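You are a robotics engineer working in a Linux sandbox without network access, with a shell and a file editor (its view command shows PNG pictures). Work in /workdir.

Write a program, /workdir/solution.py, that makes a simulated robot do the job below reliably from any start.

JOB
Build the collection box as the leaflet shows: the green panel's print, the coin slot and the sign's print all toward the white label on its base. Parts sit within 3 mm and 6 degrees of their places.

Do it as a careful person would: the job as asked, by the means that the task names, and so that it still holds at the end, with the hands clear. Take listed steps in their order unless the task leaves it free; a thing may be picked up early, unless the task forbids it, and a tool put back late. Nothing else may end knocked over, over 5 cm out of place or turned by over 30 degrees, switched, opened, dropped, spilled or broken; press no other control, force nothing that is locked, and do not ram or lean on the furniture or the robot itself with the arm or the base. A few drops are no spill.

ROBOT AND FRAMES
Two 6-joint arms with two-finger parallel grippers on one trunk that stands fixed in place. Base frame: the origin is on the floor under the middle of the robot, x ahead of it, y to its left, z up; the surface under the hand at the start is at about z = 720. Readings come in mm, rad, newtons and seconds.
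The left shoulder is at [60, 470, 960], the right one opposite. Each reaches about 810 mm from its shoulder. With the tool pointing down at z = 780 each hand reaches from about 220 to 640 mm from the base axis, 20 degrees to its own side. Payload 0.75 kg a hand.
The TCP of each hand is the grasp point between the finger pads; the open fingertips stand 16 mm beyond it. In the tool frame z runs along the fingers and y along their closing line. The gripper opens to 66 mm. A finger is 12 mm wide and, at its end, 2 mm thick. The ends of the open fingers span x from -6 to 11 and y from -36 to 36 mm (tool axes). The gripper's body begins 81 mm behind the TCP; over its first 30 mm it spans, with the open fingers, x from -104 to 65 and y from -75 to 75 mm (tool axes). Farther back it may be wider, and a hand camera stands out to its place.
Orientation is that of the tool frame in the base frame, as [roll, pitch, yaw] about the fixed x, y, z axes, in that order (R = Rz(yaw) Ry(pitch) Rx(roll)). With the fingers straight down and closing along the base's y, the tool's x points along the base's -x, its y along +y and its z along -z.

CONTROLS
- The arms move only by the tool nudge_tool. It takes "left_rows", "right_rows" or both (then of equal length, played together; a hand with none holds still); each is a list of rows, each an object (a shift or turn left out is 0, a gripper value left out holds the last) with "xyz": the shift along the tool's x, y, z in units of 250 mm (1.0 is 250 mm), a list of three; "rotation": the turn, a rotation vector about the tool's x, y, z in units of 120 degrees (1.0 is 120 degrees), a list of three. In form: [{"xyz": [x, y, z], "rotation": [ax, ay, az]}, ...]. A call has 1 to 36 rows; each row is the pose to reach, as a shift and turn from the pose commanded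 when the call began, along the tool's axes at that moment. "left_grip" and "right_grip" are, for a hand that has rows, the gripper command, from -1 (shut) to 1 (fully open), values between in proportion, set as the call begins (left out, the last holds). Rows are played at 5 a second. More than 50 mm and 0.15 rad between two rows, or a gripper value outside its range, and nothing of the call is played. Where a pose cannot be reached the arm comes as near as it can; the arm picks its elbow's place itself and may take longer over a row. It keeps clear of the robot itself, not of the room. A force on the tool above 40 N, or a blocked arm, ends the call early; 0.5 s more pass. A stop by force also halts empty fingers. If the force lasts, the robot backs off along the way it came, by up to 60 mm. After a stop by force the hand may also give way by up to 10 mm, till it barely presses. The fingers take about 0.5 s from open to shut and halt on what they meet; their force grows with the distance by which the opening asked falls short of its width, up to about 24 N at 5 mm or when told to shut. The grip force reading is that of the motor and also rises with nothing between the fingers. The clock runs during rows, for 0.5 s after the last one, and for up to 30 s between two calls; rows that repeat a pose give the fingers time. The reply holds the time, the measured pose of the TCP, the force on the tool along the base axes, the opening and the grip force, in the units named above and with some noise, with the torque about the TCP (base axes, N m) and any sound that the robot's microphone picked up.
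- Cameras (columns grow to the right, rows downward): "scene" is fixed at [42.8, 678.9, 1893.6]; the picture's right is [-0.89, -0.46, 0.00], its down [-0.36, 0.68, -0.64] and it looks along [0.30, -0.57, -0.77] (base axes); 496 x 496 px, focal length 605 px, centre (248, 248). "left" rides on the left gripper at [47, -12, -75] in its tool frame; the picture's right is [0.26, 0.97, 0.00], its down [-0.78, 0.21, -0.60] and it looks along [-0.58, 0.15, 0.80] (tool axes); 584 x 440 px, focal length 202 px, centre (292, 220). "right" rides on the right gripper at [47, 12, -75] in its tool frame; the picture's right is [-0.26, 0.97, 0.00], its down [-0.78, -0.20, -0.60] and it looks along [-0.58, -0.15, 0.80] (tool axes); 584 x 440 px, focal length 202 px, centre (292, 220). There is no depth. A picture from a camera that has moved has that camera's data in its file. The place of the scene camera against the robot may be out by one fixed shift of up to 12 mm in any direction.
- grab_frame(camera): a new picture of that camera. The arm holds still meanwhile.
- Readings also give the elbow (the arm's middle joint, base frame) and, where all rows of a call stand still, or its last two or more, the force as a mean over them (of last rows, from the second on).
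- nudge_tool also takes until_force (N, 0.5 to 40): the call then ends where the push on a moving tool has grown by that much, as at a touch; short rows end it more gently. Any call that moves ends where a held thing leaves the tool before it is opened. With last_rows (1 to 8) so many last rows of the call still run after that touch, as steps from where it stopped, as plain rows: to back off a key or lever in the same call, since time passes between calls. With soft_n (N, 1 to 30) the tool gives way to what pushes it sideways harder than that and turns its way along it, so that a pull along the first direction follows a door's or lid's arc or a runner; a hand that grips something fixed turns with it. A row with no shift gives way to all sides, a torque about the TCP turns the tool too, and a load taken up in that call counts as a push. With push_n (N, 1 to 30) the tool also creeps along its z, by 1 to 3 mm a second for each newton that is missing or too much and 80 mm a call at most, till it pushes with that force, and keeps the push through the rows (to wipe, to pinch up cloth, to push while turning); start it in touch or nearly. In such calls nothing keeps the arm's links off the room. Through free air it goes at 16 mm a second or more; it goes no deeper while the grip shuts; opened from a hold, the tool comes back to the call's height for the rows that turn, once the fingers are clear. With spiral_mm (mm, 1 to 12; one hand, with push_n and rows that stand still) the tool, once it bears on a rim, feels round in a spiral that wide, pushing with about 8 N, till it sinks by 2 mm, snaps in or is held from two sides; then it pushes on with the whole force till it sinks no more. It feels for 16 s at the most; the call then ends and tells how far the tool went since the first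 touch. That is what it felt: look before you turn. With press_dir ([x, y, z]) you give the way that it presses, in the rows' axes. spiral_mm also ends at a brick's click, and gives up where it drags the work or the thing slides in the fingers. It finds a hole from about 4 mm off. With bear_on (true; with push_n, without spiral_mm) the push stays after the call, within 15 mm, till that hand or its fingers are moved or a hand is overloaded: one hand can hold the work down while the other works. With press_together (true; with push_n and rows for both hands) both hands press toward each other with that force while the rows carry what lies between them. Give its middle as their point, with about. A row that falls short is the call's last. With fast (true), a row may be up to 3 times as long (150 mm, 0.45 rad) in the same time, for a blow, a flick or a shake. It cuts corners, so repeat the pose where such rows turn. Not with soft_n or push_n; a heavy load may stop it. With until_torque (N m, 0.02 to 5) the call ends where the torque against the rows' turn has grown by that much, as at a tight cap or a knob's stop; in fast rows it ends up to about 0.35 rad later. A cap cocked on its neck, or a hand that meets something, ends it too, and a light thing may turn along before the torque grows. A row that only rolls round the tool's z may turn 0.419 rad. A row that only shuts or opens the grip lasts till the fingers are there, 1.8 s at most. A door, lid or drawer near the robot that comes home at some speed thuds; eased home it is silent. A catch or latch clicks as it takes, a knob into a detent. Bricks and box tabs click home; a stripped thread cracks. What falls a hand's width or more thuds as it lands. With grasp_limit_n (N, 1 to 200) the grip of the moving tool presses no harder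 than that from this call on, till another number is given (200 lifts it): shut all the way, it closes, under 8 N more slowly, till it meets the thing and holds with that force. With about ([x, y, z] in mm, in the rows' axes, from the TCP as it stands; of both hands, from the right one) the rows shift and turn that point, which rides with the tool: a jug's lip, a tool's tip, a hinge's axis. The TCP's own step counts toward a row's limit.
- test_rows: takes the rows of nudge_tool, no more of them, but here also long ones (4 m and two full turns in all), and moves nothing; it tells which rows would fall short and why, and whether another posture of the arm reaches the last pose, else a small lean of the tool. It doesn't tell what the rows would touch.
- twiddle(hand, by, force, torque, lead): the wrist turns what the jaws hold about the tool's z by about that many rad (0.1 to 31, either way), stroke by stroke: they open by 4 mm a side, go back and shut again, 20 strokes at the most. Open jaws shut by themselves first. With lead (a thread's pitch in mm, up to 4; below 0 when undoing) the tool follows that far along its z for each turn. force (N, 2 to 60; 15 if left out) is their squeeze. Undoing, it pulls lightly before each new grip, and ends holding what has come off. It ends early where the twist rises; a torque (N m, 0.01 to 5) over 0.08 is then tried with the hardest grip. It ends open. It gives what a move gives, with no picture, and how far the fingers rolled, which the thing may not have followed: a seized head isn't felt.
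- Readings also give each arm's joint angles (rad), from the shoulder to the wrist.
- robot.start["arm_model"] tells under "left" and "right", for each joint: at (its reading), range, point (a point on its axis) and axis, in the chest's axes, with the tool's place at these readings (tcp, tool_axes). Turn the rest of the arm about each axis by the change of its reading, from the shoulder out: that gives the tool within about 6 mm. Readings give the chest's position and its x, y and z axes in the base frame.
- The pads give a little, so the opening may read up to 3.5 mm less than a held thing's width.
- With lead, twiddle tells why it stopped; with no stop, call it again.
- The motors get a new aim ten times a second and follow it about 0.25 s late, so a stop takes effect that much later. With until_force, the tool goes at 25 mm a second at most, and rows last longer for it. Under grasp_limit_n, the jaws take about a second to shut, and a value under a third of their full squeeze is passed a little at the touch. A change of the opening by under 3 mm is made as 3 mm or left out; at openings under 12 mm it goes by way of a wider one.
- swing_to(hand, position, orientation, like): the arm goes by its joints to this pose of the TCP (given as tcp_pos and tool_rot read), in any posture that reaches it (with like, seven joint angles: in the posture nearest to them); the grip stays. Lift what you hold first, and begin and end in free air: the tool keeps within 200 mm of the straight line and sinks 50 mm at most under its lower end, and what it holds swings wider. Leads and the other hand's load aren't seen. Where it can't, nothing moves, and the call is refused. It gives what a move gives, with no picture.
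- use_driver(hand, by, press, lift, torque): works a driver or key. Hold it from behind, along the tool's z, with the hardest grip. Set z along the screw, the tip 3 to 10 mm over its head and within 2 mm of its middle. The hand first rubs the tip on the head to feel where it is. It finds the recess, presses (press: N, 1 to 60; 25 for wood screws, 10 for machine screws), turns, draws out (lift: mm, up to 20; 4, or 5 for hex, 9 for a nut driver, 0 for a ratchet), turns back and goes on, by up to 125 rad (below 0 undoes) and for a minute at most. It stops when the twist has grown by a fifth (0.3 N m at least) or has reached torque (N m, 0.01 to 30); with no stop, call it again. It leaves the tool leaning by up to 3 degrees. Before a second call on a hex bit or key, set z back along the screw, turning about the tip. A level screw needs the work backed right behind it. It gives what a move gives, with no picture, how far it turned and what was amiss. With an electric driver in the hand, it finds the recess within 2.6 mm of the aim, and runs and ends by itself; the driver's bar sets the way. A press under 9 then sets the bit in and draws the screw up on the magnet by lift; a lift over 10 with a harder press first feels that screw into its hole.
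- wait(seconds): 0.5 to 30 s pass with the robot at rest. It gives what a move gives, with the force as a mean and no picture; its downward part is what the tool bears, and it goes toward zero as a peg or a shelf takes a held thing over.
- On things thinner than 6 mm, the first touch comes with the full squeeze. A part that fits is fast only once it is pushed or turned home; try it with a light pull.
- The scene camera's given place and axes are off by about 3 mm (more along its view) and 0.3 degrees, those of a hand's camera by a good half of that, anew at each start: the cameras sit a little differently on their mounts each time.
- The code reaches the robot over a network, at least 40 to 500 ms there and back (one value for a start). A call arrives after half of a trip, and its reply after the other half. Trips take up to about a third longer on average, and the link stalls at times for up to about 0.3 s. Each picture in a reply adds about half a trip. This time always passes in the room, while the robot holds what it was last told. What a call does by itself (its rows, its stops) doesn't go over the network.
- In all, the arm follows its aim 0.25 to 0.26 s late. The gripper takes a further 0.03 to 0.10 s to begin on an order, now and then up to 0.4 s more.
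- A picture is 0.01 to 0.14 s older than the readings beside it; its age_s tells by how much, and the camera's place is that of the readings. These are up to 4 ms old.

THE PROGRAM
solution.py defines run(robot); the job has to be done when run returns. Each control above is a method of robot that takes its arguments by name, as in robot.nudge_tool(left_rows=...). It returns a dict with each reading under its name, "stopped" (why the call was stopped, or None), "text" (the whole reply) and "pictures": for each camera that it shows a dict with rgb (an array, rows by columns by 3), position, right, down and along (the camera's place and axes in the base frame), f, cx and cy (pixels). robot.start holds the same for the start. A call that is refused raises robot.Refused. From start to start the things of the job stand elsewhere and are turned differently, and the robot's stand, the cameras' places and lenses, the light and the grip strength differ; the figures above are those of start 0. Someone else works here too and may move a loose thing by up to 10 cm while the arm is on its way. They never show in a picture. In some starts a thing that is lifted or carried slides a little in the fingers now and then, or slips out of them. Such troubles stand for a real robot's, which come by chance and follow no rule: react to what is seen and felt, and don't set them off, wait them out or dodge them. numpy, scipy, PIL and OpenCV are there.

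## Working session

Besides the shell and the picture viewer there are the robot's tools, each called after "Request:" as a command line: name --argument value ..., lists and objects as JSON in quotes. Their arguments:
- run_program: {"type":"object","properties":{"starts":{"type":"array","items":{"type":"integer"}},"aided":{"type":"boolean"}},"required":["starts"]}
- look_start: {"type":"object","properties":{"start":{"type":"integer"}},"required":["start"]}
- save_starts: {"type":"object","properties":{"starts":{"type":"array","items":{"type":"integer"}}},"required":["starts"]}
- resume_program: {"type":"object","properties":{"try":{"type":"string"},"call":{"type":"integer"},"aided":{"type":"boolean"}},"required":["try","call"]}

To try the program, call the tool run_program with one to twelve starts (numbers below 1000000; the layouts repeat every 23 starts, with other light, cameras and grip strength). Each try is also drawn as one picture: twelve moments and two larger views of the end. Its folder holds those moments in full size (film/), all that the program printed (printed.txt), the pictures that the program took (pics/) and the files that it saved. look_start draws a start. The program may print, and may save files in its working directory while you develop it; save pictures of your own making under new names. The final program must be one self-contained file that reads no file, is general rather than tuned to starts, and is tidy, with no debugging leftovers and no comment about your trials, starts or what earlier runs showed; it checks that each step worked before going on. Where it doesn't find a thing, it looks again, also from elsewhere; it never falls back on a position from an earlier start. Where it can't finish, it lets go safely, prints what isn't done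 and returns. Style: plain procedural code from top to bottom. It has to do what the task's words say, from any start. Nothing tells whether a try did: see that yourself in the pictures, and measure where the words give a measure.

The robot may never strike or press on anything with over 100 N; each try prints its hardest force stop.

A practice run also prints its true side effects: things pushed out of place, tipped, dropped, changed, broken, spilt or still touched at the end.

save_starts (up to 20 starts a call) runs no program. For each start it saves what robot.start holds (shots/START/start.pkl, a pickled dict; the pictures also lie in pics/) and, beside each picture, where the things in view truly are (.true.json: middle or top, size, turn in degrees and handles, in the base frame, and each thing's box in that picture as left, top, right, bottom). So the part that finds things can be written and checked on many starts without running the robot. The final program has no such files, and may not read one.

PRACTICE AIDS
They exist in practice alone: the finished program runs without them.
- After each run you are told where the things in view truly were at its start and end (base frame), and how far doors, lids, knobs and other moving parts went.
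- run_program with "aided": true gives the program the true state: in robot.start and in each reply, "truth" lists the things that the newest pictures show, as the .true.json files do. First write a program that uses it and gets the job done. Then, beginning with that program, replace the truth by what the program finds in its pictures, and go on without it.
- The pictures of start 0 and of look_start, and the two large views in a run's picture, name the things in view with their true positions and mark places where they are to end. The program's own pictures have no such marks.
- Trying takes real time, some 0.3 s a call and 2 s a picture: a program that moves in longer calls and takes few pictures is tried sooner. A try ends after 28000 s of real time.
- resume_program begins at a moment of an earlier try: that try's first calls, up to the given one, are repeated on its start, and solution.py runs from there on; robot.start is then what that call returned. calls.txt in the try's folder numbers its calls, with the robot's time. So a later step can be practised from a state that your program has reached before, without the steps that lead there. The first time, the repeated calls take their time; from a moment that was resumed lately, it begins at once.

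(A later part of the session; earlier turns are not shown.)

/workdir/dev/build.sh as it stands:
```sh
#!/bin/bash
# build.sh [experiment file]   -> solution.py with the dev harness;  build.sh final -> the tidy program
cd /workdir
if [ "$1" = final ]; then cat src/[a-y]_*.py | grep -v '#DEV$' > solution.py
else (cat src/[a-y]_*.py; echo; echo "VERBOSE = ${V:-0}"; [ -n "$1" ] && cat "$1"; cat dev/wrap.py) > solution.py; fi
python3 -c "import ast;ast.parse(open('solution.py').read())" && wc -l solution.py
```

```bash
cd /workdir/dev && export OMP_NUM_THREADS=1; cat ../runs/033_start262/printed.txt; grep -v ' fit ' ../runs/033_start262/trace.txt | cut -c1-200 | head -120
```

```text
419   655 !lost 0.00
423   661 lid grip [ -9.24   3.8   34.52 176.69  -0.    34.35] [0.38, 0.51, 0.39, 0.42]
426   670 detect lid True [348.8   74.92 728.13  -8.63  -8.04 -92.8 ]
427   670 lid grip [ -7.52   3.8   35.55 178.46  -0.    23.49] [0.22, 0.36, 0.3, 0.25]
440   687 gap 21.60
456   706 hover [-1. -1.] A[-2.3 -2.5  3.1] B[-2.6 -2.8 10.8] turn[ 3.4 -3.8 -0.1] base[ 372.7  -63.  -101.4]
459   709    stroke (0.5, -3, -6.5, 1) A[-3.1 -2.  -4.4] B[-3.3 -2.7  2.7] turn[ 3.9 -3.6 -0.2] base[ 373.2  -62.3 -101.2]
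462   711    stroke (0.5, -3, -6.5, 1) A[-3.7 -3.1 -6.4] B[-3.9 -4.1  0.6] turn[ 3.7 -3.5 -0.4] base[ 373.3  -62.5 -101.2]
465   714    stroke (1, 6, -6.5, 1) A[ 2.9  5.1 -6. ] B[2.7 4.7 0.6] turn[ 3.7 -3.3 -0.1] base[ 373.3  -62.8 -101.2]
469   725    stroke (2.5, 0, -9, 0) A[-1.5 -0.7 -7.8] B[-1.5 -1.  -8.6] turn[ 0.2  0.4 -0.1] base[ 373.3  -62.8 -101.2]
476   733 left 0.94 [-0.19 -0.67  0.44]
480   741 print sign 0.27 650
480   741 sign grip [-11.03   0.    80.11 173.87  -0.    46.59] [0.69, 0.83, 0.5, 0.45]
488   754 gap 2.90
502   774 hover [-1. -1.] A[ 4.5 -0.2  2.7] B[ 4.3 -0.6  7.1] turn[ 5.7 -7.  -0.3] base[ 370.1  -64.  -100.9]
505   776    stroke (1, (5, -7), -3, 1) A[ 3.9  0.8 -3.7] B[3.6 0.5 0.4] turn[ 6.6 -6.7  0. ] base[ 369.8  -64.3 -100.8]
508   780    stroke (1, (-3, 0), -7, 1) A[ 0.5  1.1 -8. ] B[ 0.2  1.2 -3.7] turn[ 6.3 -6.9  0.5] base[ 369.5  -64.4 -100.8]
511   787    stroke (2.5, 0, -13, 0) A[ -1.2   0.3 -13.4] B[ -1.2   0.3 -13.5] turn[0.1 0.1 0. ] base[ 369.3  -64.4 -100.8]
519   797 left 0.88 [-0.05 -1.08 -0.77]
520   797 sign grip [-11.03   0.    80.11 173.87  -0.    46.59] [0.51, 0.39, 0.51, 0.48]
531   811 gap 2.90
547   827 hover [-1. -1.] A[4.  1.3 0.9] B[3.7 1.  5.2] turn[ 6.1 -6.8 -0.1] base[ 368.9  -64.5 -100.8]
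550   830    stroke (1, (5, -7), -3, 1) A[ 3.7  0.8 -3.5] B[3.5 0.6 0.9] turn[ 6.  -7.2 -0.1] base[ 368.9  -64.5 -100.8]
553   834    stroke (1, (-3, 0), -7, 1) A[ 1.4  1.1 -7.1] B[ 1.   0.7 -1.6] turn[ 6.2 -8.8 -0.2] base[ 368.8  -64.6 -100.8]
556   842    stroke (2.5, 0, -13, 0) A[ -2.    0.5 -13. ] B[ -2.    0.7 -13.9] turn[0.1 1.4 0.3] base[ 368.9  -64.6 -100.7]
563   850 left 0.87 [ 0.09  0.25 -0.92]
564   850 sign grip [-11.03   0.    80.11 173.87  -0.    46.59] [0.5, 0.39, 0.5, 0.47]
578   867 gap 2.90
592   882 hover [-1. -1.] A[4.2 3.7 2.6] B[3.9 3.7 6.9] turn[ 6.3 -6.9  0.4] base[ 368.8  -64.5 -100.8]
595   884    stroke (1, (5, -7), -3, 1) A[ 4.6  0.7 -3.5] B[4.4 0.7 0.9] turn[ 6.6 -7.   0.4] base[ 368.8  -64.5 -100.8]
598   889    stroke (1, (-3, 0), -7, 1) A[ 0.1  1.2 -6.5] B[-0.2  0.9 -2.1] turn[ 6.5 -7.1 -0. ] base[ 368.7  -64.6 -100.8]
601   895    stroke (2.5, 0, -13, 0) A[ -1.6   0.4 -13.2] B[ -1.6   0.5 -13.4] turn[0.3 0.4 0.2] base[ 368.7  -64.6 -100.8]
608   904 left 0.86 [-0.06 -0.16 -1.23]
609   904 sign grip [-11.03   0.    80.11 173.87  -0.    46.59] [0.51, 0.39, 0.51, 0.47]
624   922 gap 2.90
640   939 hover [-1. -1.] A[4.1 0.9 3.9] B[3.8 0.6 8.2] turn[ 6.  -6.9 -0.1] base[ 368.7  -64.6 -100.8]
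643   942    stroke (1, (5, -7), -3, 1) A[ 5.3  0.8 -3.9] B[5.  0.5 0.7] turn[ 6.5 -7.3 -0. ] base[ 368.4  -64.7 -100.9]
646   945    stroke (1, (-3, 0), -7, 1) A[-0.1  1.1 -7.4] B[-0.3  1.  -3.2] turn[ 6.3 -6.7  0.2] base[ 367.9  -65.4 -100.8]
649   952    stroke (2.5, 0, -13, 0) A[ -3.3   0.5 -12.7] B[ -3.3   0.4 -13.8] turn[ 0.5  1.7 -0.1] base[ 367.8  -65.4 -100.8]
656   960 left 0.89 [-0.26 -2.42 -0.62]
656   960 !nothome
657   960 sign grip [-11.03   0.    80.11 173.87  -0.    46.59] [0.56, 0.52, 0.5, 0.47]
669   976 gap 2.90
682   991 hover [-1. -1.] A[5.1 0.6 3.5] B[4.8 0.3 8. ] turn[ 6.1 -7.1 -0.1] base[ 368.6  -64.5 -100.9]
685   994    stroke (1, (5, -7), -3, 1) A[ 4.3  0.8 -3.2] B[4.  0.7 1.6] turn[ 6.2 -7.6  0.3] base[ 368.3  -64.5 -100.9]
688   998    stroke (1, (-3, 0), -7, 1) A[ 0.1  1.2 -7.9] B[-0.1  1.  -3.6] turn[ 6.2 -6.7  0. ] base[ 368.1  -64.5 -100.9]
691  1004    stroke (2.5, 0, -13, 0) A[ -1.3   0.4 -12.6] B[ -1.3   0.5 -12.5] turn[ 0.1 -0.1  0.1] base[ 368.   -64.4 -100.9]
699  1015 left 0.88 [ 0.04 -2.32 -0.06]
699  1015 !nothome
700  1015 sign grip [-11.03   0.    80.11 173.87  -0.    46.59] [0.56, 0.52, 0.51, 0.49]
713  1031 gap 2.90
729  1048 hover [-1. -1.] A[5.4 2.1 3.7] B[5.1 1.9 8.1] turn[ 6.2 -7.1 -0. ] base[ 368.   -64.7 -100.7]
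732  1050    stroke (1, (5, -7), -3, 1) A[ 5.   0.8 -3.5] B[4.6 0.7 2. ] turn[ 6.3 -8.8  0.3] base[ 367.8  -64.7 -100.8]
735  1055    stroke (1, (-3, 0), -7, 1) A[-0.6  1.2 -6.6] B[-0.8  1.2 -2.6] turn[ 6.4 -6.4  0.4] base[ 367.6  -64.6 -100.8]
738  1061    stroke (2.5, 0, -13, 0) A[ -1.6   0.5 -12.4] B[ -1.6   0.6 -12.3] turn[ 0.1 -0.2  0.2] base[ 367.7  -64.5 -100.8]
746  1071 left 0.89 [0.04 1.8  0.48]
750  1079 sign grip [-11.03   0.    80.11 173.87  -0.    46.59] [0.5, 0.37, 0.5, 0.46]
761  1092 gap 2.90
775  1106 hover [-1. -1.] A[ 4.9 -0.1  3.2] B[ 4.7 -0.5  7.5] turn[ 5.8 -6.9 -0.3] base[ 369.5  -63.8 -100.8]
778  1109    stroke (1, (5, -7), -3, 1) A[ 3.8  0.5 -3.7] B[3.6 0.7 0.8] turn[ 6.1 -7.1  0.7] base[ 368.8  -63.7 -100.5]
781  1113    stroke (1, (-3, 0), -7, 1) A[-0.4  1.3 -9.1] B[-0.6  1.4 -4.9] turn[ 6.2 -6.7  0.4] base[ 368.3  -63.5 -100.5]
784  1120    stroke (2.5, 0, -13, 0) A[ -1.7   0.3 -13.1] B[ -1.7   0.3 -13. ] turn[ 0.2 -0.3 -0. ] base[ 368.1  -63.4 -100.5]
792  1130 left 0.87 [ 0.01  1.21 -0.43]
792  1130 END cpu 31.05 {'left': array([-2. ,  0.2, -0.4,  4.1,  0.4, -1. ]), 'right': array([-0.3, -0.5, -0.7,  1.3, -0.6, -1.8])}
```

View /workdir/runs/033_start262/film.png

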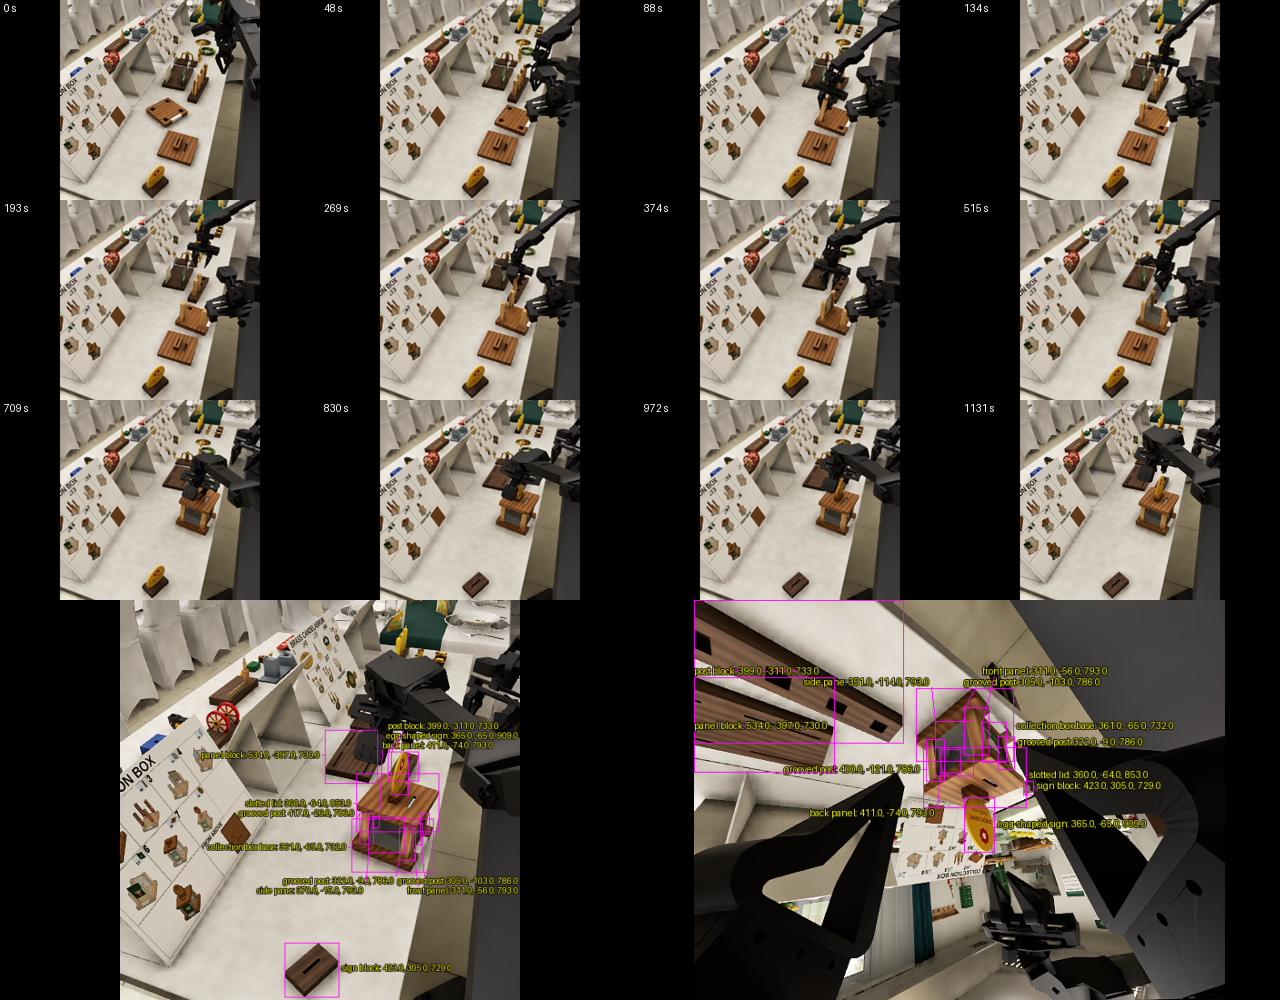

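```bash
cd /workdir && dev/build.sh
```

```text
1363 solution.py
```

Request:
run_program --starts '[221,266,276,277,280,284,286,288,292,293,295,297]' --aided true

```text
start 221: the program ran to its end; ended at 1068 s after 650 calls; force stops 0; side effects: none; picture: runs/034_start221/film.png
truly, at the start (base frame, mm): collection box base middle [511.0, -56.0, 732.0], turned -75.0 degrees; grooved post middle [351.0, -227.0, 784.0], turned 96.0 degrees; grooved post middle [357.0, -287.0, 784.0], turned -174.0 degrees; grooved post middle [363.0, -346.0, 784.0], turned 96.0 degrees; grooved post middle [369.0, -406.0, 784.0], turned 6.0 degrees; front panel middle [502.0, -301.0, 775.0], turned -80.0 degrees; side pane middle [523.0, -423.0, 775.0], turned -80.0 degrees; back panel middle [590.0, -285.0, 775.0], turned -80.0 degrees; side pane middle [608.0, -408.0, 775.0], turned -80.0 degrees; slotted lid middle [442.0, 145.0, 738.0], turned -109.0 degrees; egg-shaped sign middle [450.0, 310.0, 776.0], turned -68.0 degrees; post block middle [360.0, -317.0, 733.0], turned -84.0 degrees; panel block middle [555.0, -355.0, 730.0], turned -80.0 degrees; cross arm middle [540.0, -600.0, 771.0], turned 0.0 degrees; branch stand middle [540.0, -600.0, 759.0], turned -90.0 degrees; sign block middle [452.0, 311.0, 729.0], turned -68.0 degrees
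truly, at the end (base frame, mm): collection box base middle [361.0, -36.0, 732.0], turned -91.0 degrees; grooved post middle [312.0, -83.0, 786.0], turned -1.0 degrees; grooved post middle [408.0, -85.0, 786.0], turned 89.0 degrees; grooved post middle [315.0, 13.0, 786.0], turned -91.0 degrees; grooved post middle [410.0, 11.0, 786.0], turned 179.0 degrees; front panel middle [311.0, -35.0, 793.0], turned -91.0 degrees; side pane middle [362.0, 14.0, 793.0], turned -1.0 degrees; back panel middle [411.0, -37.0, 793.0], turned -91.0 degrees; side pane middle [359.0, -86.0, 793.0], turned -1.0 degrees; slotted lid middle [360.0, -35.0, 854.0], turned -91.0 degrees; egg-shaped sign middle [365.0, -35.0, 909.0], turned -90.0 degrees; post block middle [359.0, -317.0, 733.0], turned -84.0 degrees; sign block middle [452.0, 311.0, 729.0], turned -68.0 degrees; panel block middle [550.0, -355.0, 730.0], turned -81.0 degrees; cross arm middle [540.0, -600.0, 771.0], turned 0.0 degrees
The collection box is built.

start 266: the program ran to its end; ended at 966 s after 493 calls; force stops 0; side effects: none; picture: runs/034_start266/film.png
truly, at the start (base frame, mm): collection box base middle [492.0, -35.0, 732.0], turned -91.0 degrees; grooved post middle [360.0, -235.0, 784.0], turned 105.0 degrees; grooved post middle [376.0, -293.0, 784.0], turned -165.0 degrees; grooved post middle [392.0, -351.0, 784.0], turned 105.0 degrees; grooved post middle [408.0, -408.0, 784.0], turned 15.0 degrees; front panel middle [515.0, -234.0, 775.0], turned -94.0 degrees; side pane middle [507.0, -357.0, 775.0], turned -94.0 degrees; back panel middle [605.0, -239.0, 775.0], turned -94.0 degrees; side pane middle [593.0, -363.0, 775.0], turned -94.0 degrees; slotted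 lid middle [431.0, 177.0, 738.0], turned -122.0 degrees; egg-shaped sign middle [404.0, 337.0, 776.0], turned -106.0 degrees; post block middle [384.0, -322.0, 733.0], turned -75.0 degrees; panel block middle [554.0, -298.0, 730.0], turned -94.0 degrees; cross arm middle [540.0, -550.0, 771.0], turned 0.0 degrees; sign block middle [406.0, 336.0, 729.0], turned -106.0 degrees; branch stand middle [540.0, -550.0, 759.0], turned -90.0 degrees
truly, at the end (base frame, mm): collection box base middle [362.0, -41.0, 732.0], turned -92.0 degrees; grooved post middle [408.0, -91.0, 786.0], turned 88.0 degrees; grooved post middle [316.0, 9.0, 786.0], turned -92.0 degrees; front panel middle [311.0, -39.0, 793.0], turned -92.0 degrees; side pane middle [363.0, 9.0, 793.0], turned -2.0 degrees; back panel middle [413.0, -43.0, 793.0], turned -92.0 degrees; side pane middle [360.0, -91.0, 793.0], turned -2.0 degrees; slotted lid middle [361.0, -41.0, 854.0], turned -92.0 degrees; egg-shaped sign middle [366.0, -41.0, 909.0], turned -91.0 degrees; post block middle [385.0, -322.0, 733.0], turned -75.0 degrees; sign block middle [405.0, 336.0, 729.0], turned -107.0 degrees; panel block middle [550.0, -298.0, 730.0], turned -94.0 degrees; cross arm middle [540.0, -550.0, 771.0], turned 0.0 degrees; branch stand middle [540.0, -550.0, 759.0], turned -90.0 degrees; candelabrum stem middle [470.0, -635.0, 772.0], turned -90.0 degrees
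The collection box is built.

start 276: the program ran to its end; ended at 809 s after 464 calls; force stops 0; side effects: none; picture: runs/034_start276/film.png
truly, at the start (base frame, mm): collection box base middle [518.0, -82.0, 732.0], turned -53.0 degrees; grooved post middle [325.0, -234.0, 784.0], turned 105.0 degrees; grooved post middle [340.0, -292.0, 784.0], turned -165.0 degrees; grooved post middle [356.0, -350.0, 784.0], turned 105.0 degrees; grooved post middle [371.0, -408.0, 784.0], turned 15.0 degrees; front panel middle [511.0, -339.0, 775.0], turned -82.0 degrees; side pane middle [529.0, -462.0, 775.0], turned -82.0 degrees; back panel middle [600.0, -326.0, 775.0], turned -82.0 degrees; side pane middle [614.0, -449.0, 775.0], turned -82.0 degrees; slotted lid middle [469.0, 123.0, 738.0], turned -92.0 degrees; egg-shaped sign middle [441.0, 325.0, 776.0], turned -54.0 degrees; post block middle [348.0, -321.0, 733.0], turned -75.0 degrees; panel block middle [562.0, -394.0, 730.0], turned -82.0 degrees; cross arm middle [540.0, -600.0, 771.0], turned 0.0 degrees; sign block middle [443.0, 326.0, 729.0], turned -54.0 degrees; branch stand middle [540.0, -600.0, 759.0], turned -90.0 degrees
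truly, at the end (base frame, mm): collection box base middle [366.0, -62.0, 732.0], turned -77.0 degrees; grooved post middle [330.0, -120.0, 786.0], turned 13.0 degrees; grooved post middle [309.0, -26.0, 786.0], turned -77.0 degrees; grooved post middle [424.0, -98.0, 786.0], turned 103.0 degrees; front panel middle [317.0, -73.0, 793.0], turned -77.0 degrees; side pane middle [355.0, -13.0, 793.0], turned 13.0 degrees; back panel middle [416.0, -51.0, 793.0], turned -77.0 degrees; side pane middle [377.0, -112.0, 793.0], turned 13.0 degrees; slotted lid middle [366.0, -62.0, 854.0], turned -77.0 degrees; egg-shaped sign middle [369.0, -61.0, 909.0], turned -77.0 degrees; post block middle [347.0, -321.0, 733.0], turned -75.0 degrees; sign block middle [444.0, 328.0, 729.0], turned -54.0 degrees; panel block middle [559.0, -395.0, 730.0], turned -81.0 degrees; cross arm middle [540.0, -600.0, 771.0], turned 0.0 degrees; branch stand middle [540.0, -600.0, 759.0], turned -90.0 degrees
The collection box is built.

start 277: the program ran to its end; ended at 771 s after 518 calls; force stops 0; side effects: none; picture: runs/034_start277/film.png
truly, at the start (base frame, mm): collection box base middle [510.0, -88.0, 732.0], turned -50.0 degrees; grooved post middle [355.0, -241.0, 784.0], turned 90.0 degrees; grooved post middle [355.0, -301.0, 784.0], turned 180.0 degrees; grooved post middle [355.0, -361.0, 784.0], turned 90.0 degrees; grooved post middle [355.0, -421.0, 784.0], turned 0.0 degrees; front panel middle [496.0, -318.0, 775.0], turned -81.0 degrees; side pane middle [516.0, -440.0, 775.0], turned -81.0 degrees; back panel middle [585.0, -303.0, 775.0], turned -81.0 degrees; side pane middle [601.0, -426.0, 775.0], turned -81.0 degrees; slotted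 lid middle [487.0, 124.0, 738.0], turned -74.0 degrees; egg-shaped sign middle [442.0, 301.0, 776.0], turned -58.0 degrees; post block middle [355.0, -331.0, 733.0], turned -90.0 degrees; panel block middle [549.0, -372.0, 730.0], turned -81.0 degrees; cross arm middle [540.0, -600.0, 771.0], turned 0.0 degrees; branch stand middle [540.0, -600.0, 759.0], turned -90.0 degrees; candelabrum stem middle [470.0, -685.0, 772.0], turned -90.0 degrees
truly, at the end (base frame, mm): collection box base middle [357.0, -47.0, 732.0], turned -74.0 degrees; grooved post middle [324.0, -106.0, 786.0], turned 16.0 degrees; grooved post middle [297.0, -14.0, 786.0], turned -74.0 degrees; grooved post middle [417.0, -80.0, 786.0], turned 106.0 degrees; grooved post middle [390.0, 13.0, 786.0], turned -164.0 degrees; side pane middle [342.0, 1.0, 793.0], turned 16.0 degrees; back panel middle [405.0, -33.0, 793.0], turned -74.0 degrees; side pane middle [371.0, -95.0, 793.0], turned 16.0 degrees; slotted lid middle [356.0, -47.0, 853.0], turned -74.0 degrees; egg-shaped sign middle [361.0, -45.0, 909.0], turned -74.0 degrees; post block middle [351.0, -334.0, 733.0], turned -90.0 degrees; sign block middle [443.0, 301.0, 729.0], turned -58.0 degrees; panel block middle [544.0, -373.0, 730.0], turned -80.0 degrees; cross arm middle [540.0, -600.0, 771.0], turned 0.0 degrees
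The collection box is built.

start 280: the program ran to its end; ended at 824 s after 548 calls; force stops 0; side effects: none; picture: runs/034_start280/film.png
truly, at the start (base frame, mm): collection box base middle [520.0, -5.0, 732.0], turned -77.0 degrees; grooved post middle [386.0, -238.0, 784.0], turned 100.0 degrees; grooved post middle [397.0, -297.0, 784.0], turned -170.0 degrees; grooved post middle [408.0, -356.0, 784.0], turned 100.0 degrees; grooved post middle [418.0, -415.0, 784.0], turned 10.0 degrees; front panel middle [514.0, -283.0, 775.0], turned -91.0 degrees; side pane middle [513.0, -407.0, 775.0], turned -91.0 degrees; back panel middle [604.0, -284.0, 775.0], turned -91.0 degrees; side pane middle [598.0, -408.0, 775.0], turned -91.0 degrees; slotted lid middle [576.0, 192.0, 738.0], turned -93.0 degrees; egg-shaped sign middle [409.0, 363.0, 776.0], turned -59.0 degrees; post block middle [402.0, -327.0, 733.0], turned -80.0 degrees; panel block middle [556.0, -345.0, 730.0], turned -91.0 degrees; cross arm middle [540.0, -550.0, 771.0], turned 0.0 degrees; branch stand middle [540.0, -550.0, 759.0], turned -90.0 degrees; candelabrum stem middle [470.0, -635.0, 772.0], turned -90.0 degrees
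truly, at the end (base frame, mm): collection box base middle [373.0, -40.0, 732.0], turned -89.0 degrees; grooved post middle [326.0, -89.0, 786.0], turned 1.0 degrees; grooved post middle [422.0, -87.0, 786.0], turned 91.0 degrees; grooved post middle [324.0, 7.0, 786.0], turned -89.0 degrees; grooved post middle [420.0, 8.0, 786.0], turned -179.0 degrees; front panel middle [323.0, -40.0, 793.0], turned -89.0 degrees; side pane middle [372.0, 10.0, 793.0], turned 0.0 degrees; back panel middle [424.0, -40.0, 793.0], turned -89.0 degrees; side pane middle [374.0, -91.0, 793.0], turned 1.0 degrees; slotted lid middle [373.0, -40.0, 854.0], turned -89.0 degrees; egg-shaped sign middle [377.0, -40.0, 909.0], turned -89.0 degrees; post block middle [397.0, -328.0, 733.0], turned -81.0 degrees; sign block middle [414.0, 366.0, 729.0], turned -58.0 degrees; panel block middle [554.0, -345.0, 730.0], turned -91.0 degrees; cross arm middle [540.0, -550.0, 771.0], turned 0.0 degrees; branch stand middle [540.0, -550.0, 759.0], turned -90.0 degrees
The collection box is built.

start 284: the program ran to its end; ended at 988 s after 504 calls; force stops 0; side effects: none; picture: runs/034_start284/film.png
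truly, at the start (base frame, mm): collection box base middle [479.0, -28.0, 732.0], turned -110.0 degrees; grooved post middle [389.0, -247.0, 784.0], turned 97.0 degrees; grooved post middle [396.0, -306.0, 784.0], turned -173.0 degrees; grooved post middle [404.0, -366.0, 784.0], turned 97.0 degrees; grooved post middle [411.0, -425.0, 784.0], turned 7.0 degrees; front panel middle [520.0, -235.0, 775.0], turned -89.0 degrees; side pane middle [522.0, -359.0, 775.0], turned -89.0 degrees; back panel middle [610.0, -233.0, 775.0], turned -89.0 degrees; side pane middle [608.0, -357.0, 775.0], turned -89.0 degrees; slotted lid middle [468.0, 158.0, 738.0], turned -82.0 degrees; egg-shaped sign middle [495.0, 341.0, 776.0], turned -111.0 degrees; post block middle [400.0, -336.0, 733.0], turned -83.0 degrees; panel block middle [564.0, -296.0, 730.0], turned -89.0 degrees; cross arm middle [540.0, -550.0, 771.0], turned 0.0 degrees; branch stand middle [540.0, -550.0, 759.0], turned -90.0 degrees; candelabrum stem middle [470.0, -635.0, 772.0], turned -90.0 degrees
truly, at the end (base frame, mm): collection box base middle [361.0, -44.0, 732.0], turned -93.0 degrees; grooved post middle [312.0, -89.0, 786.0], turned -3.0 degrees; grooved post middle [407.0, -94.0, 786.0], turned 87.0 degrees; grooved post middle [316.0, 7.0, 786.0], turned -93.0 degrees; front panel middle [311.0, -41.0, 793.0], turned -93.0 degrees; back panel middle [412.0, -46.0, 793.0], turned -92.0 degrees; side pane middle [359.0, -94.0, 793.0], turned -3.0 degrees; slotted lid middle [360.0, -43.0, 854.0], turned -93.0 degrees; egg-shaped sign middle [363.0, -43.0, 909.0], turned -92.0 degrees; post block middle [398.0, -337.0, 733.0], turned -83.0 degrees; sign block middle [495.0, 341.0,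 729.0], turned -111.0 degrees; panel block middle [559.0, -297.0, 730.0], turned -89.0 degrees; cross arm middle [540.0, -550.0, 771.0], turned 0.0 degrees; branch stand middle [540.0, -550.0, 759.0], turned -90.0 degrees; candelabrum stem middle [470.0, -635.0, 772.0], turned -90.0 degrees
The collection box is built.

start 286: the program ran to its end; ended at 791 s after 507 calls; force stops 0; side effects: none; picture: runs/034_start286/film.png
truly, at the start (base frame, mm): collection box base middle [427.0, -54.0, 732.0], turned -74.0 degrees; grooved post middle [290.0, -225.0, 784.0], turned 103.0 degrees; grooved post middle [304.0, -284.0, 784.0], turned -167.0 degrees; grooved post middle [317.0, -342.0, 784.0], turned 103.0 degrees; grooved post middle [331.0, -400.0, 784.0], turned 13.0 degrees; front panel middle [474.0, -243.0, 775.0], turned -83.0 degrees; side pane middle [489.0, -366.0, 775.0], turned -83.0 degrees; back panel middle [563.0, -232.0, 775.0], turned -83.0 degrees; side pane middle [575.0, -356.0, 775.0], turned -83.0 degrees; slotted lid middle [415.0, 143.0, 738.0], turned -105.0 degrees; egg-shaped sign middle [496.0, 323.0, 776.0], turned -121.0 degrees; panel block middle [524.0, -300.0, 730.0], turned -83.0 degrees; post block middle [311.0, -313.0, 733.0], turned -77.0 degrees; cross arm middle [490.0, -600.0, 771.0], turned 0.0 degrees; branch stand middle [490.0, -600.0, 759.0], turned -90.0 degrees; rooster cart leaflet middle [721.0, -270.0, 853.0], turned 90.0 degrees
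truly, at the end (base frame, mm): collection box base middle [361.0, -38.0, 732.0], turned -90.0 degrees; grooved post middle [313.0, -87.0, 786.0], turned 1.0 degrees; grooved post middle [409.0, -86.0, 786.0], turned 90.0 degrees; grooved post middle [313.0, 9.0, 786.0], turned -90.0 degrees; grooved post middle [409.0, 10.0, 786.0], turned -180.0 degrees; front panel middle [311.0, -39.0, 793.0], turned -89.0 degrees; side pane middle [360.0, 12.0, 793.0], turned 1.0 degrees; back panel middle [412.0, -38.0, 793.0], turned -90.0 degrees; side pane middle [361.0, -89.0, 793.0], turned 1.0 degrees; slotted lid middle [361.0, -38.0, 853.0], turned -90.0 degrees; egg-shaped sign middle [365.0, -38.0, 909.0], turned -89.0 degrees; post block middle [310.0, -311.0, 733.0], turned -77.0 degrees; sign block middle [495.0, 323.0, 729.0], turned -121.0 degrees; panel block middle [523.0, -300.0, 730.0], turned -84.0 degrees; cross arm middle [490.0, -600.0, 771.0], turned 0.0 degrees; branch stand middle [490.0, -600.0, 759.0], turned -90.0 degrees
The collection box is built.

start 288: the program ran to its end; ended at 866 s after 472 calls; force stops 0; side effects: none; picture: runs/034_start288/film.png
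truly, at the start (base frame, mm): collection box base middle [534.0, -26.0, 732.0], turned -97.0 degrees; grooved post middle [435.0, -224.0, 784.0], turned 82.0 degrees; grooved post middle [427.0, -283.0, 784.0], turned 172.0 degrees; grooved post middle [419.0, -343.0, 784.0], turned 82.0 degrees; grooved post middle [411.0, -402.0, 784.0], turned -8.0 degrees; front panel middle [529.0, -244.0, 775.0], turned -84.0 degrees; side pane middle [541.0, -367.0, 775.0], turned -84.0 degrees; back panel middle [619.0, -235.0, 775.0], turned -84.0 degrees; side pane middle [627.0, -359.0, 775.0], turned -84.0 degrees; slotted lid middle [515.0, 164.0, 738.0], turned -105.0 degrees; egg-shaped sign middle [380.0, 334.0, 776.0], turned -84.0 degrees; post block middle [423.0, -313.0, 733.0], turned -98.0 degrees; cross arm middle [540.0, -550.0, 771.0], turned 0.0 degrees; panel block middle [578.0, -301.0, 730.0], turned -84.0 degrees; sign block middle [382.0, 334.0, 729.0], turned -84.0 degrees; branch stand middle [540.0, -550.0, 759.0], turned -90.0 degrees
truly, at the end (base frame, mm): collection box base middle [367.0, -35.0, 732.0], turned -88.0 degrees; grooved post middle [321.0, -85.0, 786.0], turned 2.0 degrees; grooved post middle [417.0, -82.0, 786.0], turned 92.0 degrees; grooved post middle [318.0, 11.0, 786.0], turned -88.0 degrees; front panel middle [317.0, -37.0, 793.0], turned -88.0 degrees; back panel middle [418.0, -33.0, 793.0], turned -88.0 degrees; side pane middle [369.0, -86.0, 793.0], turned 2.0 degrees; slotted lid middle [367.0, -35.0, 854.0], turned -88.0 degrees; egg-shaped sign middle [370.0, -35.0, 909.0], turned -88.0 degrees; post block middle [421.0, -314.0, 733.0], turned -97.0 degrees; sign block middle [383.0, 333.0, 729.0], turned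 -84.0 degrees; panel block middle [572.0, -303.0, 730.0], turned -84.0 degrees; cross arm middle [540.0, -550.0, 771.0], turned 0.0 degrees; branch stand middle [540.0, -550.0, 759.0], turned -90.0 degrees; candelabrum stem middle [470.0, -635.0, 772.0], turned -90.0 degrees
The collection box is built.

start 292: the program ran to its end; ended at 752 s after 515 calls; force stops 0; side effects: none; picture: runs/034_start292/film.png
truly, at the start (base frame, mm): collection box base middle [519.0, -84.0, 732.0], turned -53.0 degrees; grooved post middle [417.0, -284.0, 784.0], turned 60.0 degrees; grooved post middle [387.0, -337.0, 784.0], turned 150.0 degrees; grooved post middle [357.0, -389.0, 784.0], turned 60.0 degrees; grooved post middle [328.0, -441.0, 784.0], turned -30.0 degrees; front panel middle [527.0, -277.0, 775.0], turned -95.0 degrees; side pane middle [517.0, -400.0, 775.0], turned -95.0 degrees; back panel middle [617.0, -285.0, 775.0], turned -95.0 degrees; side pane middle [602.0, -408.0, 775.0], turned -95.0 degrees; slotted lid middle [443.0, 130.0, 738.0], turned -60.0 degrees; egg-shaped sign middle [522.0, 294.0, 776.0], turned -116.0 degrees; post block middle [372.0, -363.0, 733.0], turned -120.0 degrees; panel block middle [565.0, -342.0, 730.0], turned -95.0 degrees; sign block middle [524.0, 293.0, 729.0], turned -116.0 degrees; cross arm middle [540.0, -600.0, 771.0], turned 0.0 degrees; branch stand middle [540.0, -600.0, 759.0], turned -90.0 degrees
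truly, at the end (base frame, mm): collection box base middle [362.0, -70.0, 732.0], turned -76.0 degrees; grooved post middle [327.0, -129.0, 786.0], turned 14.0 degrees; grooved post middle [304.0, -35.0, 786.0], turned -76.0 degrees; grooved post middle [420.0, -105.0, 786.0], turned 104.0 degrees; grooved post middle [396.0, -12.0, 786.0], turned -166.0 degrees; front panel middle [313.0, -83.0, 793.0], turned -76.0 degrees; side pane middle [349.0, -21.0, 793.0], turned 15.0 degrees; side pane middle [374.0, -119.0, 793.0], turned 15.0 degrees; slotted lid middle [361.0, -71.0, 854.0], turned -76.0 degrees; egg-shaped sign middle [365.0, -70.0, 909.0], turned -76.0 degrees; post block middle [368.0, -364.0, 733.0], turned -120.0 degrees; sign block middle [523.0, 294.0, 729.0], turned -116.0 degrees; panel block middle [562.0, -342.0, 730.0], turned -96.0 degrees; cross arm middle [540.0, -600.0, 771.0], turned 0.0 degrees
The collection box is built.

start 293: the program ran to its end; ended at 1031 s after 662 calls; force stops 0; side effects: none; picture: runs/034_start293/film.png
truly, at the start (base frame, mm): collection box base middle [505.0, -18.0, 732.0], turned -67.0 degrees; grooved post middle [327.0, -205.0, 784.0], turned 114.0 degrees; grooved post middle [351.0, -260.0, 784.0], turned -156.0 degrees; grooved post middle [376.0, -315.0, 784.0], turned 114.0 degrees; grooved post middle [401.0, -370.0, 784.0], turned 24.0 degrees; front panel middle [503.0, -237.0, 775.0], turned -90.0 degrees; side pane middle [502.0, -361.0, 775.0], turned -90.0 degrees; back panel middle [593.0, -237.0, 775.0], turned -90.0 degrees; side pane middle [588.0, -361.0, 775.0], turned -90.0 degrees; slotted lid middle [450.0, 200.0, 738.0], turned -81.0 degrees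; egg-shaped sign middle [508.0, 389.0, 776.0], turned -71.0 degrees; post block middle [364.0, -287.0, 733.0], turned -66.0 degrees; panel block middle [545.0, -299.0, 730.0], turned -90.0 degrees; cross arm middle [540.0, -550.0, 771.0], turned 0.0 degrees; branch stand middle [540.0, -550.0, 759.0], turned -90.0 degrees; candelabrum stem middle [470.0, -635.0, 772.0], turned -90.0 degrees
truly, at the end (base frame, mm): collection box base middle [355.0, -41.0, 732.0], turned -91.0 degrees; grooved post middle [403.0, -90.0, 786.0], turned 90.0 degrees; grooved post middle [308.0, 7.0, 786.0], turned -90.0 degrees; grooved post middle [404.0, 6.0, 786.0], turned 180.0 degrees; front panel middle [305.0, -41.0, 793.0], turned -90.0 degrees; side pane middle [356.0, 9.0, 793.0], turned 0.0 degrees; back panel middle [406.0, -42.0, 793.0], turned -90.0 degrees; side pane middle [354.0, -92.0, 793.0], turned 0.0 degrees; slotted lid middle [355.0, -41.0, 854.0], turned -90.0 degrees; egg-shaped sign middle [359.0, -41.0, 909.0], turned -90.0 degrees; post block middle [362.0, -290.0, 733.0], turned -66.0 degrees; panel block middle [542.0, -299.0, 730.0], turned -90.0 degrees; sign block middle [509.0, 390.0, 729.0], turned -71.0 degrees; cross arm middle [540.0, -550.0, 771.0], turned 0.0 degrees; branch stand middle [540.0, -550.0, 759.0], turned -90.0 degrees; candelabrum stem middle [470.0, -635.0, 772.0], turned -90.0 degrees
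The collection box is built.

start 295: the program ran to its end; ended at 729 s after 516 calls; force stops 0; side effects: none; picture: runs/034_start295/film.png
truly, at the start (base frame, mm): collection box base middle [458.0, -61.0, 732.0], turned -63.0 degrees; grooved post middle [399.0, -259.0, 784.0], turned 69.0 degrees; grooved post middle [377.0, -315.0, 784.0], turned 159.0 degrees; grooved post middle [355.0, -371.0, 784.0], turned 69.0 degrees; grooved post middle [333.0, -427.0, 784.0], turned -21.0 degrees; front panel middle [539.0, -272.0, 775.0], turned -101.0 degrees; side pane middle [517.0, -394.0, 775.0], turned -101.0 degrees; back panel middle [628.0, -288.0, 775.0], turned -101.0 degrees; side pane middle [601.0, -410.0, 775.0], turned -101.0 degrees; slotted lid middle [456.0, 149.0, 738.0], turned -90.0 degrees; egg-shaped sign middle [473.0, 306.0, 776.0], turned -61.0 degrees; post block middle [366.0, -343.0, 733.0], turned -111.0 degrees; panel block middle [570.0, -341.0, 730.0], turned -101.0 degrees; cross arm middle [540.0, -600.0, 771.0], turned 0.0 degrees; branch stand middle [540.0, -600.0, 759.0], turned -90.0 degrees; candelabrum stem middle [470.0, -685.0, 772.0], turned -90.0 degrees
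truly, at the end (base frame, mm): collection box base middle [360.0, -38.0, 732.0], turned -87.0 degrees; grooved post middle [314.0, -89.0, 786.0], turned 3.0 degrees; grooved post middle [410.0, -84.0, 786.0], turned 93.0 degrees; grooved post middle [310.0, 8.0, 786.0], turned -87.0 degrees; grooved post middle [406.0, 12.0, 786.0], turned -177.0 degrees; front panel middle [310.0, -40.0, 793.0], turned -87.0 degrees; side pane middle [358.0, 12.0, 793.0], turned 3.0 degrees; back panel middle [411.0, -36.0, 793.0], turned -87.0 degrees; side pane middle [362.0, -89.0, 793.0], turned 3.0 degrees; slotted lid middle [360.0, -38.0, 854.0], turned -87.0 degrees; egg-shaped sign middle [365.0, -38.0, 909.0], turned -87.0 degrees; post block middle [363.0, -346.0, 733.0], turned -111.0 degrees; sign block middle [474.0, 307.0, 729.0], turned -61.0 degrees; panel block middle [568.0, -340.0, 730.0], turned -101.0 degrees; cross arm middle [540.0, -600.0, 771.0], turned 0.0 degrees
The collection box is built.

start 297: the program ran to its end; ended at 913 s after 512 calls; force stops 0; side effects: none; picture: runs/034_start297/film.png
truly, at the start (base frame, mm): collection box base middle [472.0, 7.0, 732.0], turned -121.0 degrees; grooved post middle [372.0, -216.0, 784.0], turned 93.0 degrees; grooved post middle [375.0, -276.0, 784.0], turned -177.0 degrees; grooved post middle [377.0, -336.0, 784.0], turned 93.0 degrees; grooved post middle [380.0, -396.0, 784.0], turned 3.0 degrees; front panel middle [499.0, -270.0, 775.0], turned -85.0 degrees; side pane middle [509.0, -393.0, 775.0], turned -85.0 degrees; back panel middle [588.0, -262.0, 775.0], turned -85.0 degrees; side pane middle [595.0, -386.0, 775.0], turned -85.0 degrees; slotted lid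 middle [476.0, 208.0, 738.0], turned -95.0 degrees; egg-shaped sign middle [451.0, 374.0, 776.0], turned -117.0 degrees; post block middle [376.0, -306.0, 733.0], turned -87.0 degrees; panel block middle [547.0, -328.0, 730.0], turned -85.0 degrees; cross arm middle [540.0, -550.0, 771.0], turned 0.0 degrees; branch stand middle [540.0, -550.0, 759.0], turned -90.0 degrees; candelabrum stem middle [470.0, -635.0, 772.0], turned -90.0 degrees
truly, at the end (base frame, mm): collection box base middle [365.0, -27.0, 732.0], turned -98.0 degrees; grooved post middle [311.0, -69.0, 786.0], turned -8.0 degrees; grooved post middle [406.0, -82.0, 786.0], turned 82.0 degrees; grooved post middle [324.0, 27.0, 786.0], turned -98.0 degrees; grooved post middle [419.0, 14.0, 786.0], turned 172.0 degrees; front panel middle [315.0, -20.0, 793.0], turned -98.0 degrees; side pane middle [371.0, 22.0, 793.0], turned -8.0 degrees; back panel middle [415.0, -35.0, 793.0], turned -98.0 degrees; side pane middle [358.0, -77.0, 793.0], turned -8.0 degrees; slotted lid middle [365.0, -28.0, 854.0], turned -98.0 degrees; egg-shaped sign middle [370.0, -28.0, 909.0], turned -97.0 degrees; post block middle [373.0, -309.0, 733.0], turned -88.0 degrees; sign block middle [452.0, 373.0, 729.0], turned -117.0 degrees; panel block middle [540.0, -329.0, 730.0], turned -86.0 degrees; cross arm middle [540.0, -550.0, 771.0], turned 0.0 degrees; branch stand middle [540.0, -550.0, 759.0], turned -90.0 degrees
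The collection box is built.
```

```bash
cd /workdir; cd dev && export OMP_NUM_THREADS=1; python3 sm.py 034 | cut -c1-900; python3 t51.py 034 | tail -12; ls ../runs/034_start221
```

```text
034_start221 drag-r | p1@32 h.. | p2@77 h.. | p3@124 h.. | p4@165 h.. | back@201 h.. h... h... | first@290 h.. h... | second@352 h... pr0.89 | front@398 h... | lid@443 h... pr0.22 | sign@488 h... !nothome@525 | sign@526 h... h.... h..... h... END@650
034_start266 drag-r | p1@29 h.. | p2@73 h.. | p3@114 h.. | p4@158 h.. | back@194 h.... !splay 5.0@238. | first@250 h... | second@291 h... pr0.91 | front@339 h.. h... !splay 6.2@391. | lid@405 h... pr0.26 | sign@451 h... END@493
034_start276 drag-r | p1@30 h.. | p2@77 h.. | p3@115 h.. | p4@154 h.. | back@190 h... | first@234 h... | second@278 h... !splay 6.8@312. pr0.83 | front@328 h... | lid@375 h... pr0.25 | sign@418 h... END@464
034_start277 NO-base@3 NO-base@5 drag-r drag-r | p1@57 h.. | p2@98 h.. | p3@140 h.. | p4@181 h.. | back@219 h... !splay 4.2@256. | first@268 h... | second@313 h... pr0.87 | front@361 h... | lid@402 h.... h.... pr0.25 | sign@472 h.... END@518
034_start280 NO-panelblock@6 drag-r | p1@33 h.. | p2@79 h.. | p3@121 h.. | p4@160 h.. | back@199 h... | first@243 h... | second@286 h... pr0.89 | front@341 h... h... | lid@410 h... pr0.24 | sign@454 h.... !nothome@503 | sign@504 h... END@548
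034_start284 NO-panelblock@6 drag-r | p1@35 !slid 27/4@52 h.. | p2@77 h.. | p3@125 h.. | p4@165 h.. | back@204 h... | first@249 h.. h... | second@316 h... pr0.85 | front@365 h... !splay 5.1@402. | lid@416 h... pr0.26 | sign@459 h... END@504
034_start286 NO-signblock@3 NO-panelblock@8 drag-r refound-base@19 drag-r | p1@39 h.. | p2@77 h.. | p3@123 h.. | p4@162 h.. | back@198 h... | first@241 h... | second@281 h... pr0.83 | front@330 h... | lid@373 h.... pr0.25 | sign@421 h... !nothome@456 | sign@457 h... END@507
034_start288 NO-signblock@3 NO-postblock@8 NO-panelblock@8 drag-r | p1@34 h.. | p2@75 h.. | p3@121 h.. | p4@163 h.. | back@198 h... !splay 7.0@234. | first@247 h... | second@291 h... pr0.88 | front@340 h... | lid@380 h... pr0.23 | sign@427 h.... END@472
034_start292 NO-signblock@3 NO-panelblock@8 drag-r | p1@37 h.. | p2@77 h.. | p3@116 h.. | p4@158 h.. | back@196 h... | first@235 h... | second@277 h... pr0.84 | front@329 h... | lid@373 h.. h.... h... pr0.27 | sign@469 h... END@515
034_start293 NO-signblock@3 NO-panelblock@8 drag-r | p1@34 h.. | p2@77 h.. | p3@122 h.. | p4@168 h.. | back@201 h... | first@248 h... | second@290 h... pr0.90 | front@337 h... | lid@376 h... pr0.26 | sign@417 h... !nothome@454 | sign@455 h.... !nothome@504 | sign@505 h.. h... !nothome@568 | sign@569 h... !nothome@610 | sign@614 h... END@662
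034_start295 NO-signblock@3 drag-r | p1@32 h.. | p2@78 !slid 8/2@93 h.. | p3@117 h.. | p4@157 h.. | back@194 h... | first@240 h... | second@285 h... pr0.87 | front@332 h... | lid@379 h... pr0.25 | sign@427 h... !nothome@469 | sign@470 h.... END@516
034_start297 drag-l | p1@31 h.. | p2@70 h.. | p3@111 h.. | p4@151 !slid 8/1@168 h.. | back@187 h... !splay 8.0@228. | first@240 h.. h.... | second@306 h.. h... pr0.92 | front@374 h... | lid@417 h.... pr0.25 | sign@469 h... END@512
back panel 14 mean [ 0.28 -0.21 -0.01 -0.33  0.11 -0.41  1.73] sd [0.21 0.14 0.18 0.21 0.42 0.5  0.89] fail 0.21
first pane 15 mean [-0.02 -0.17 -0.06 -0.14  0.17 -0.12  0.81] sd [0.24 0.21 0.15 0.18 0.47 0.32 0.68] fail 0.0
second pane 13 mean [ 0.3   0.19 -0.31  0.1  -0.02  0.2   1.02] sd [0.24 0.26 0.13 0.2  0.66 0.44 0.49] fail 0.0
front panel 14 mean [ 0.22  0.36  0.11 -0.22  0.27 -0.19  1.18] sd [0.19 0.23 0.22 0.2  0.73 0.55 0.77] fail 0.14
corr x -0.04623062724934615 corr y 0.1542746504699383
fail 5 [ 0.28 -0.03 -0.02 -0.4   0.21 -0.49  1.7 ] [0.1  0.25 0.1  0.11 0.23 0.31 0.87]
ok [ 0.18  0.04 -0.07 -0.13  0.13 -0.1   1.13] [0.27 0.33 0.24 0.25 0.61 0.51 0.78]
[[  0.    0.3  -0.   -0.1  -0.4   0.2  -0.6   2.2   3.4 221. ]
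 [  0.    0.4  -0.2  -0.1  -0.2   0.1  -0.    3.    3.5 221. ]
 [  0.    0.1  -0.4   0.1  -0.5  -0.2  -1.    0.9  -0.3 266. ]
 [  3.    0.3   0.3   0.1  -0.5   0.4  -0.3   1.8   3.2 266. ]
 [  3.    0.3   0.2  -0.1  -0.4   0.5  -0.5   0.6   2.6 280. ]]
calls.txt
film
film.png
log.pkl
pics
printed.txt
solution.py
trace.txt
```

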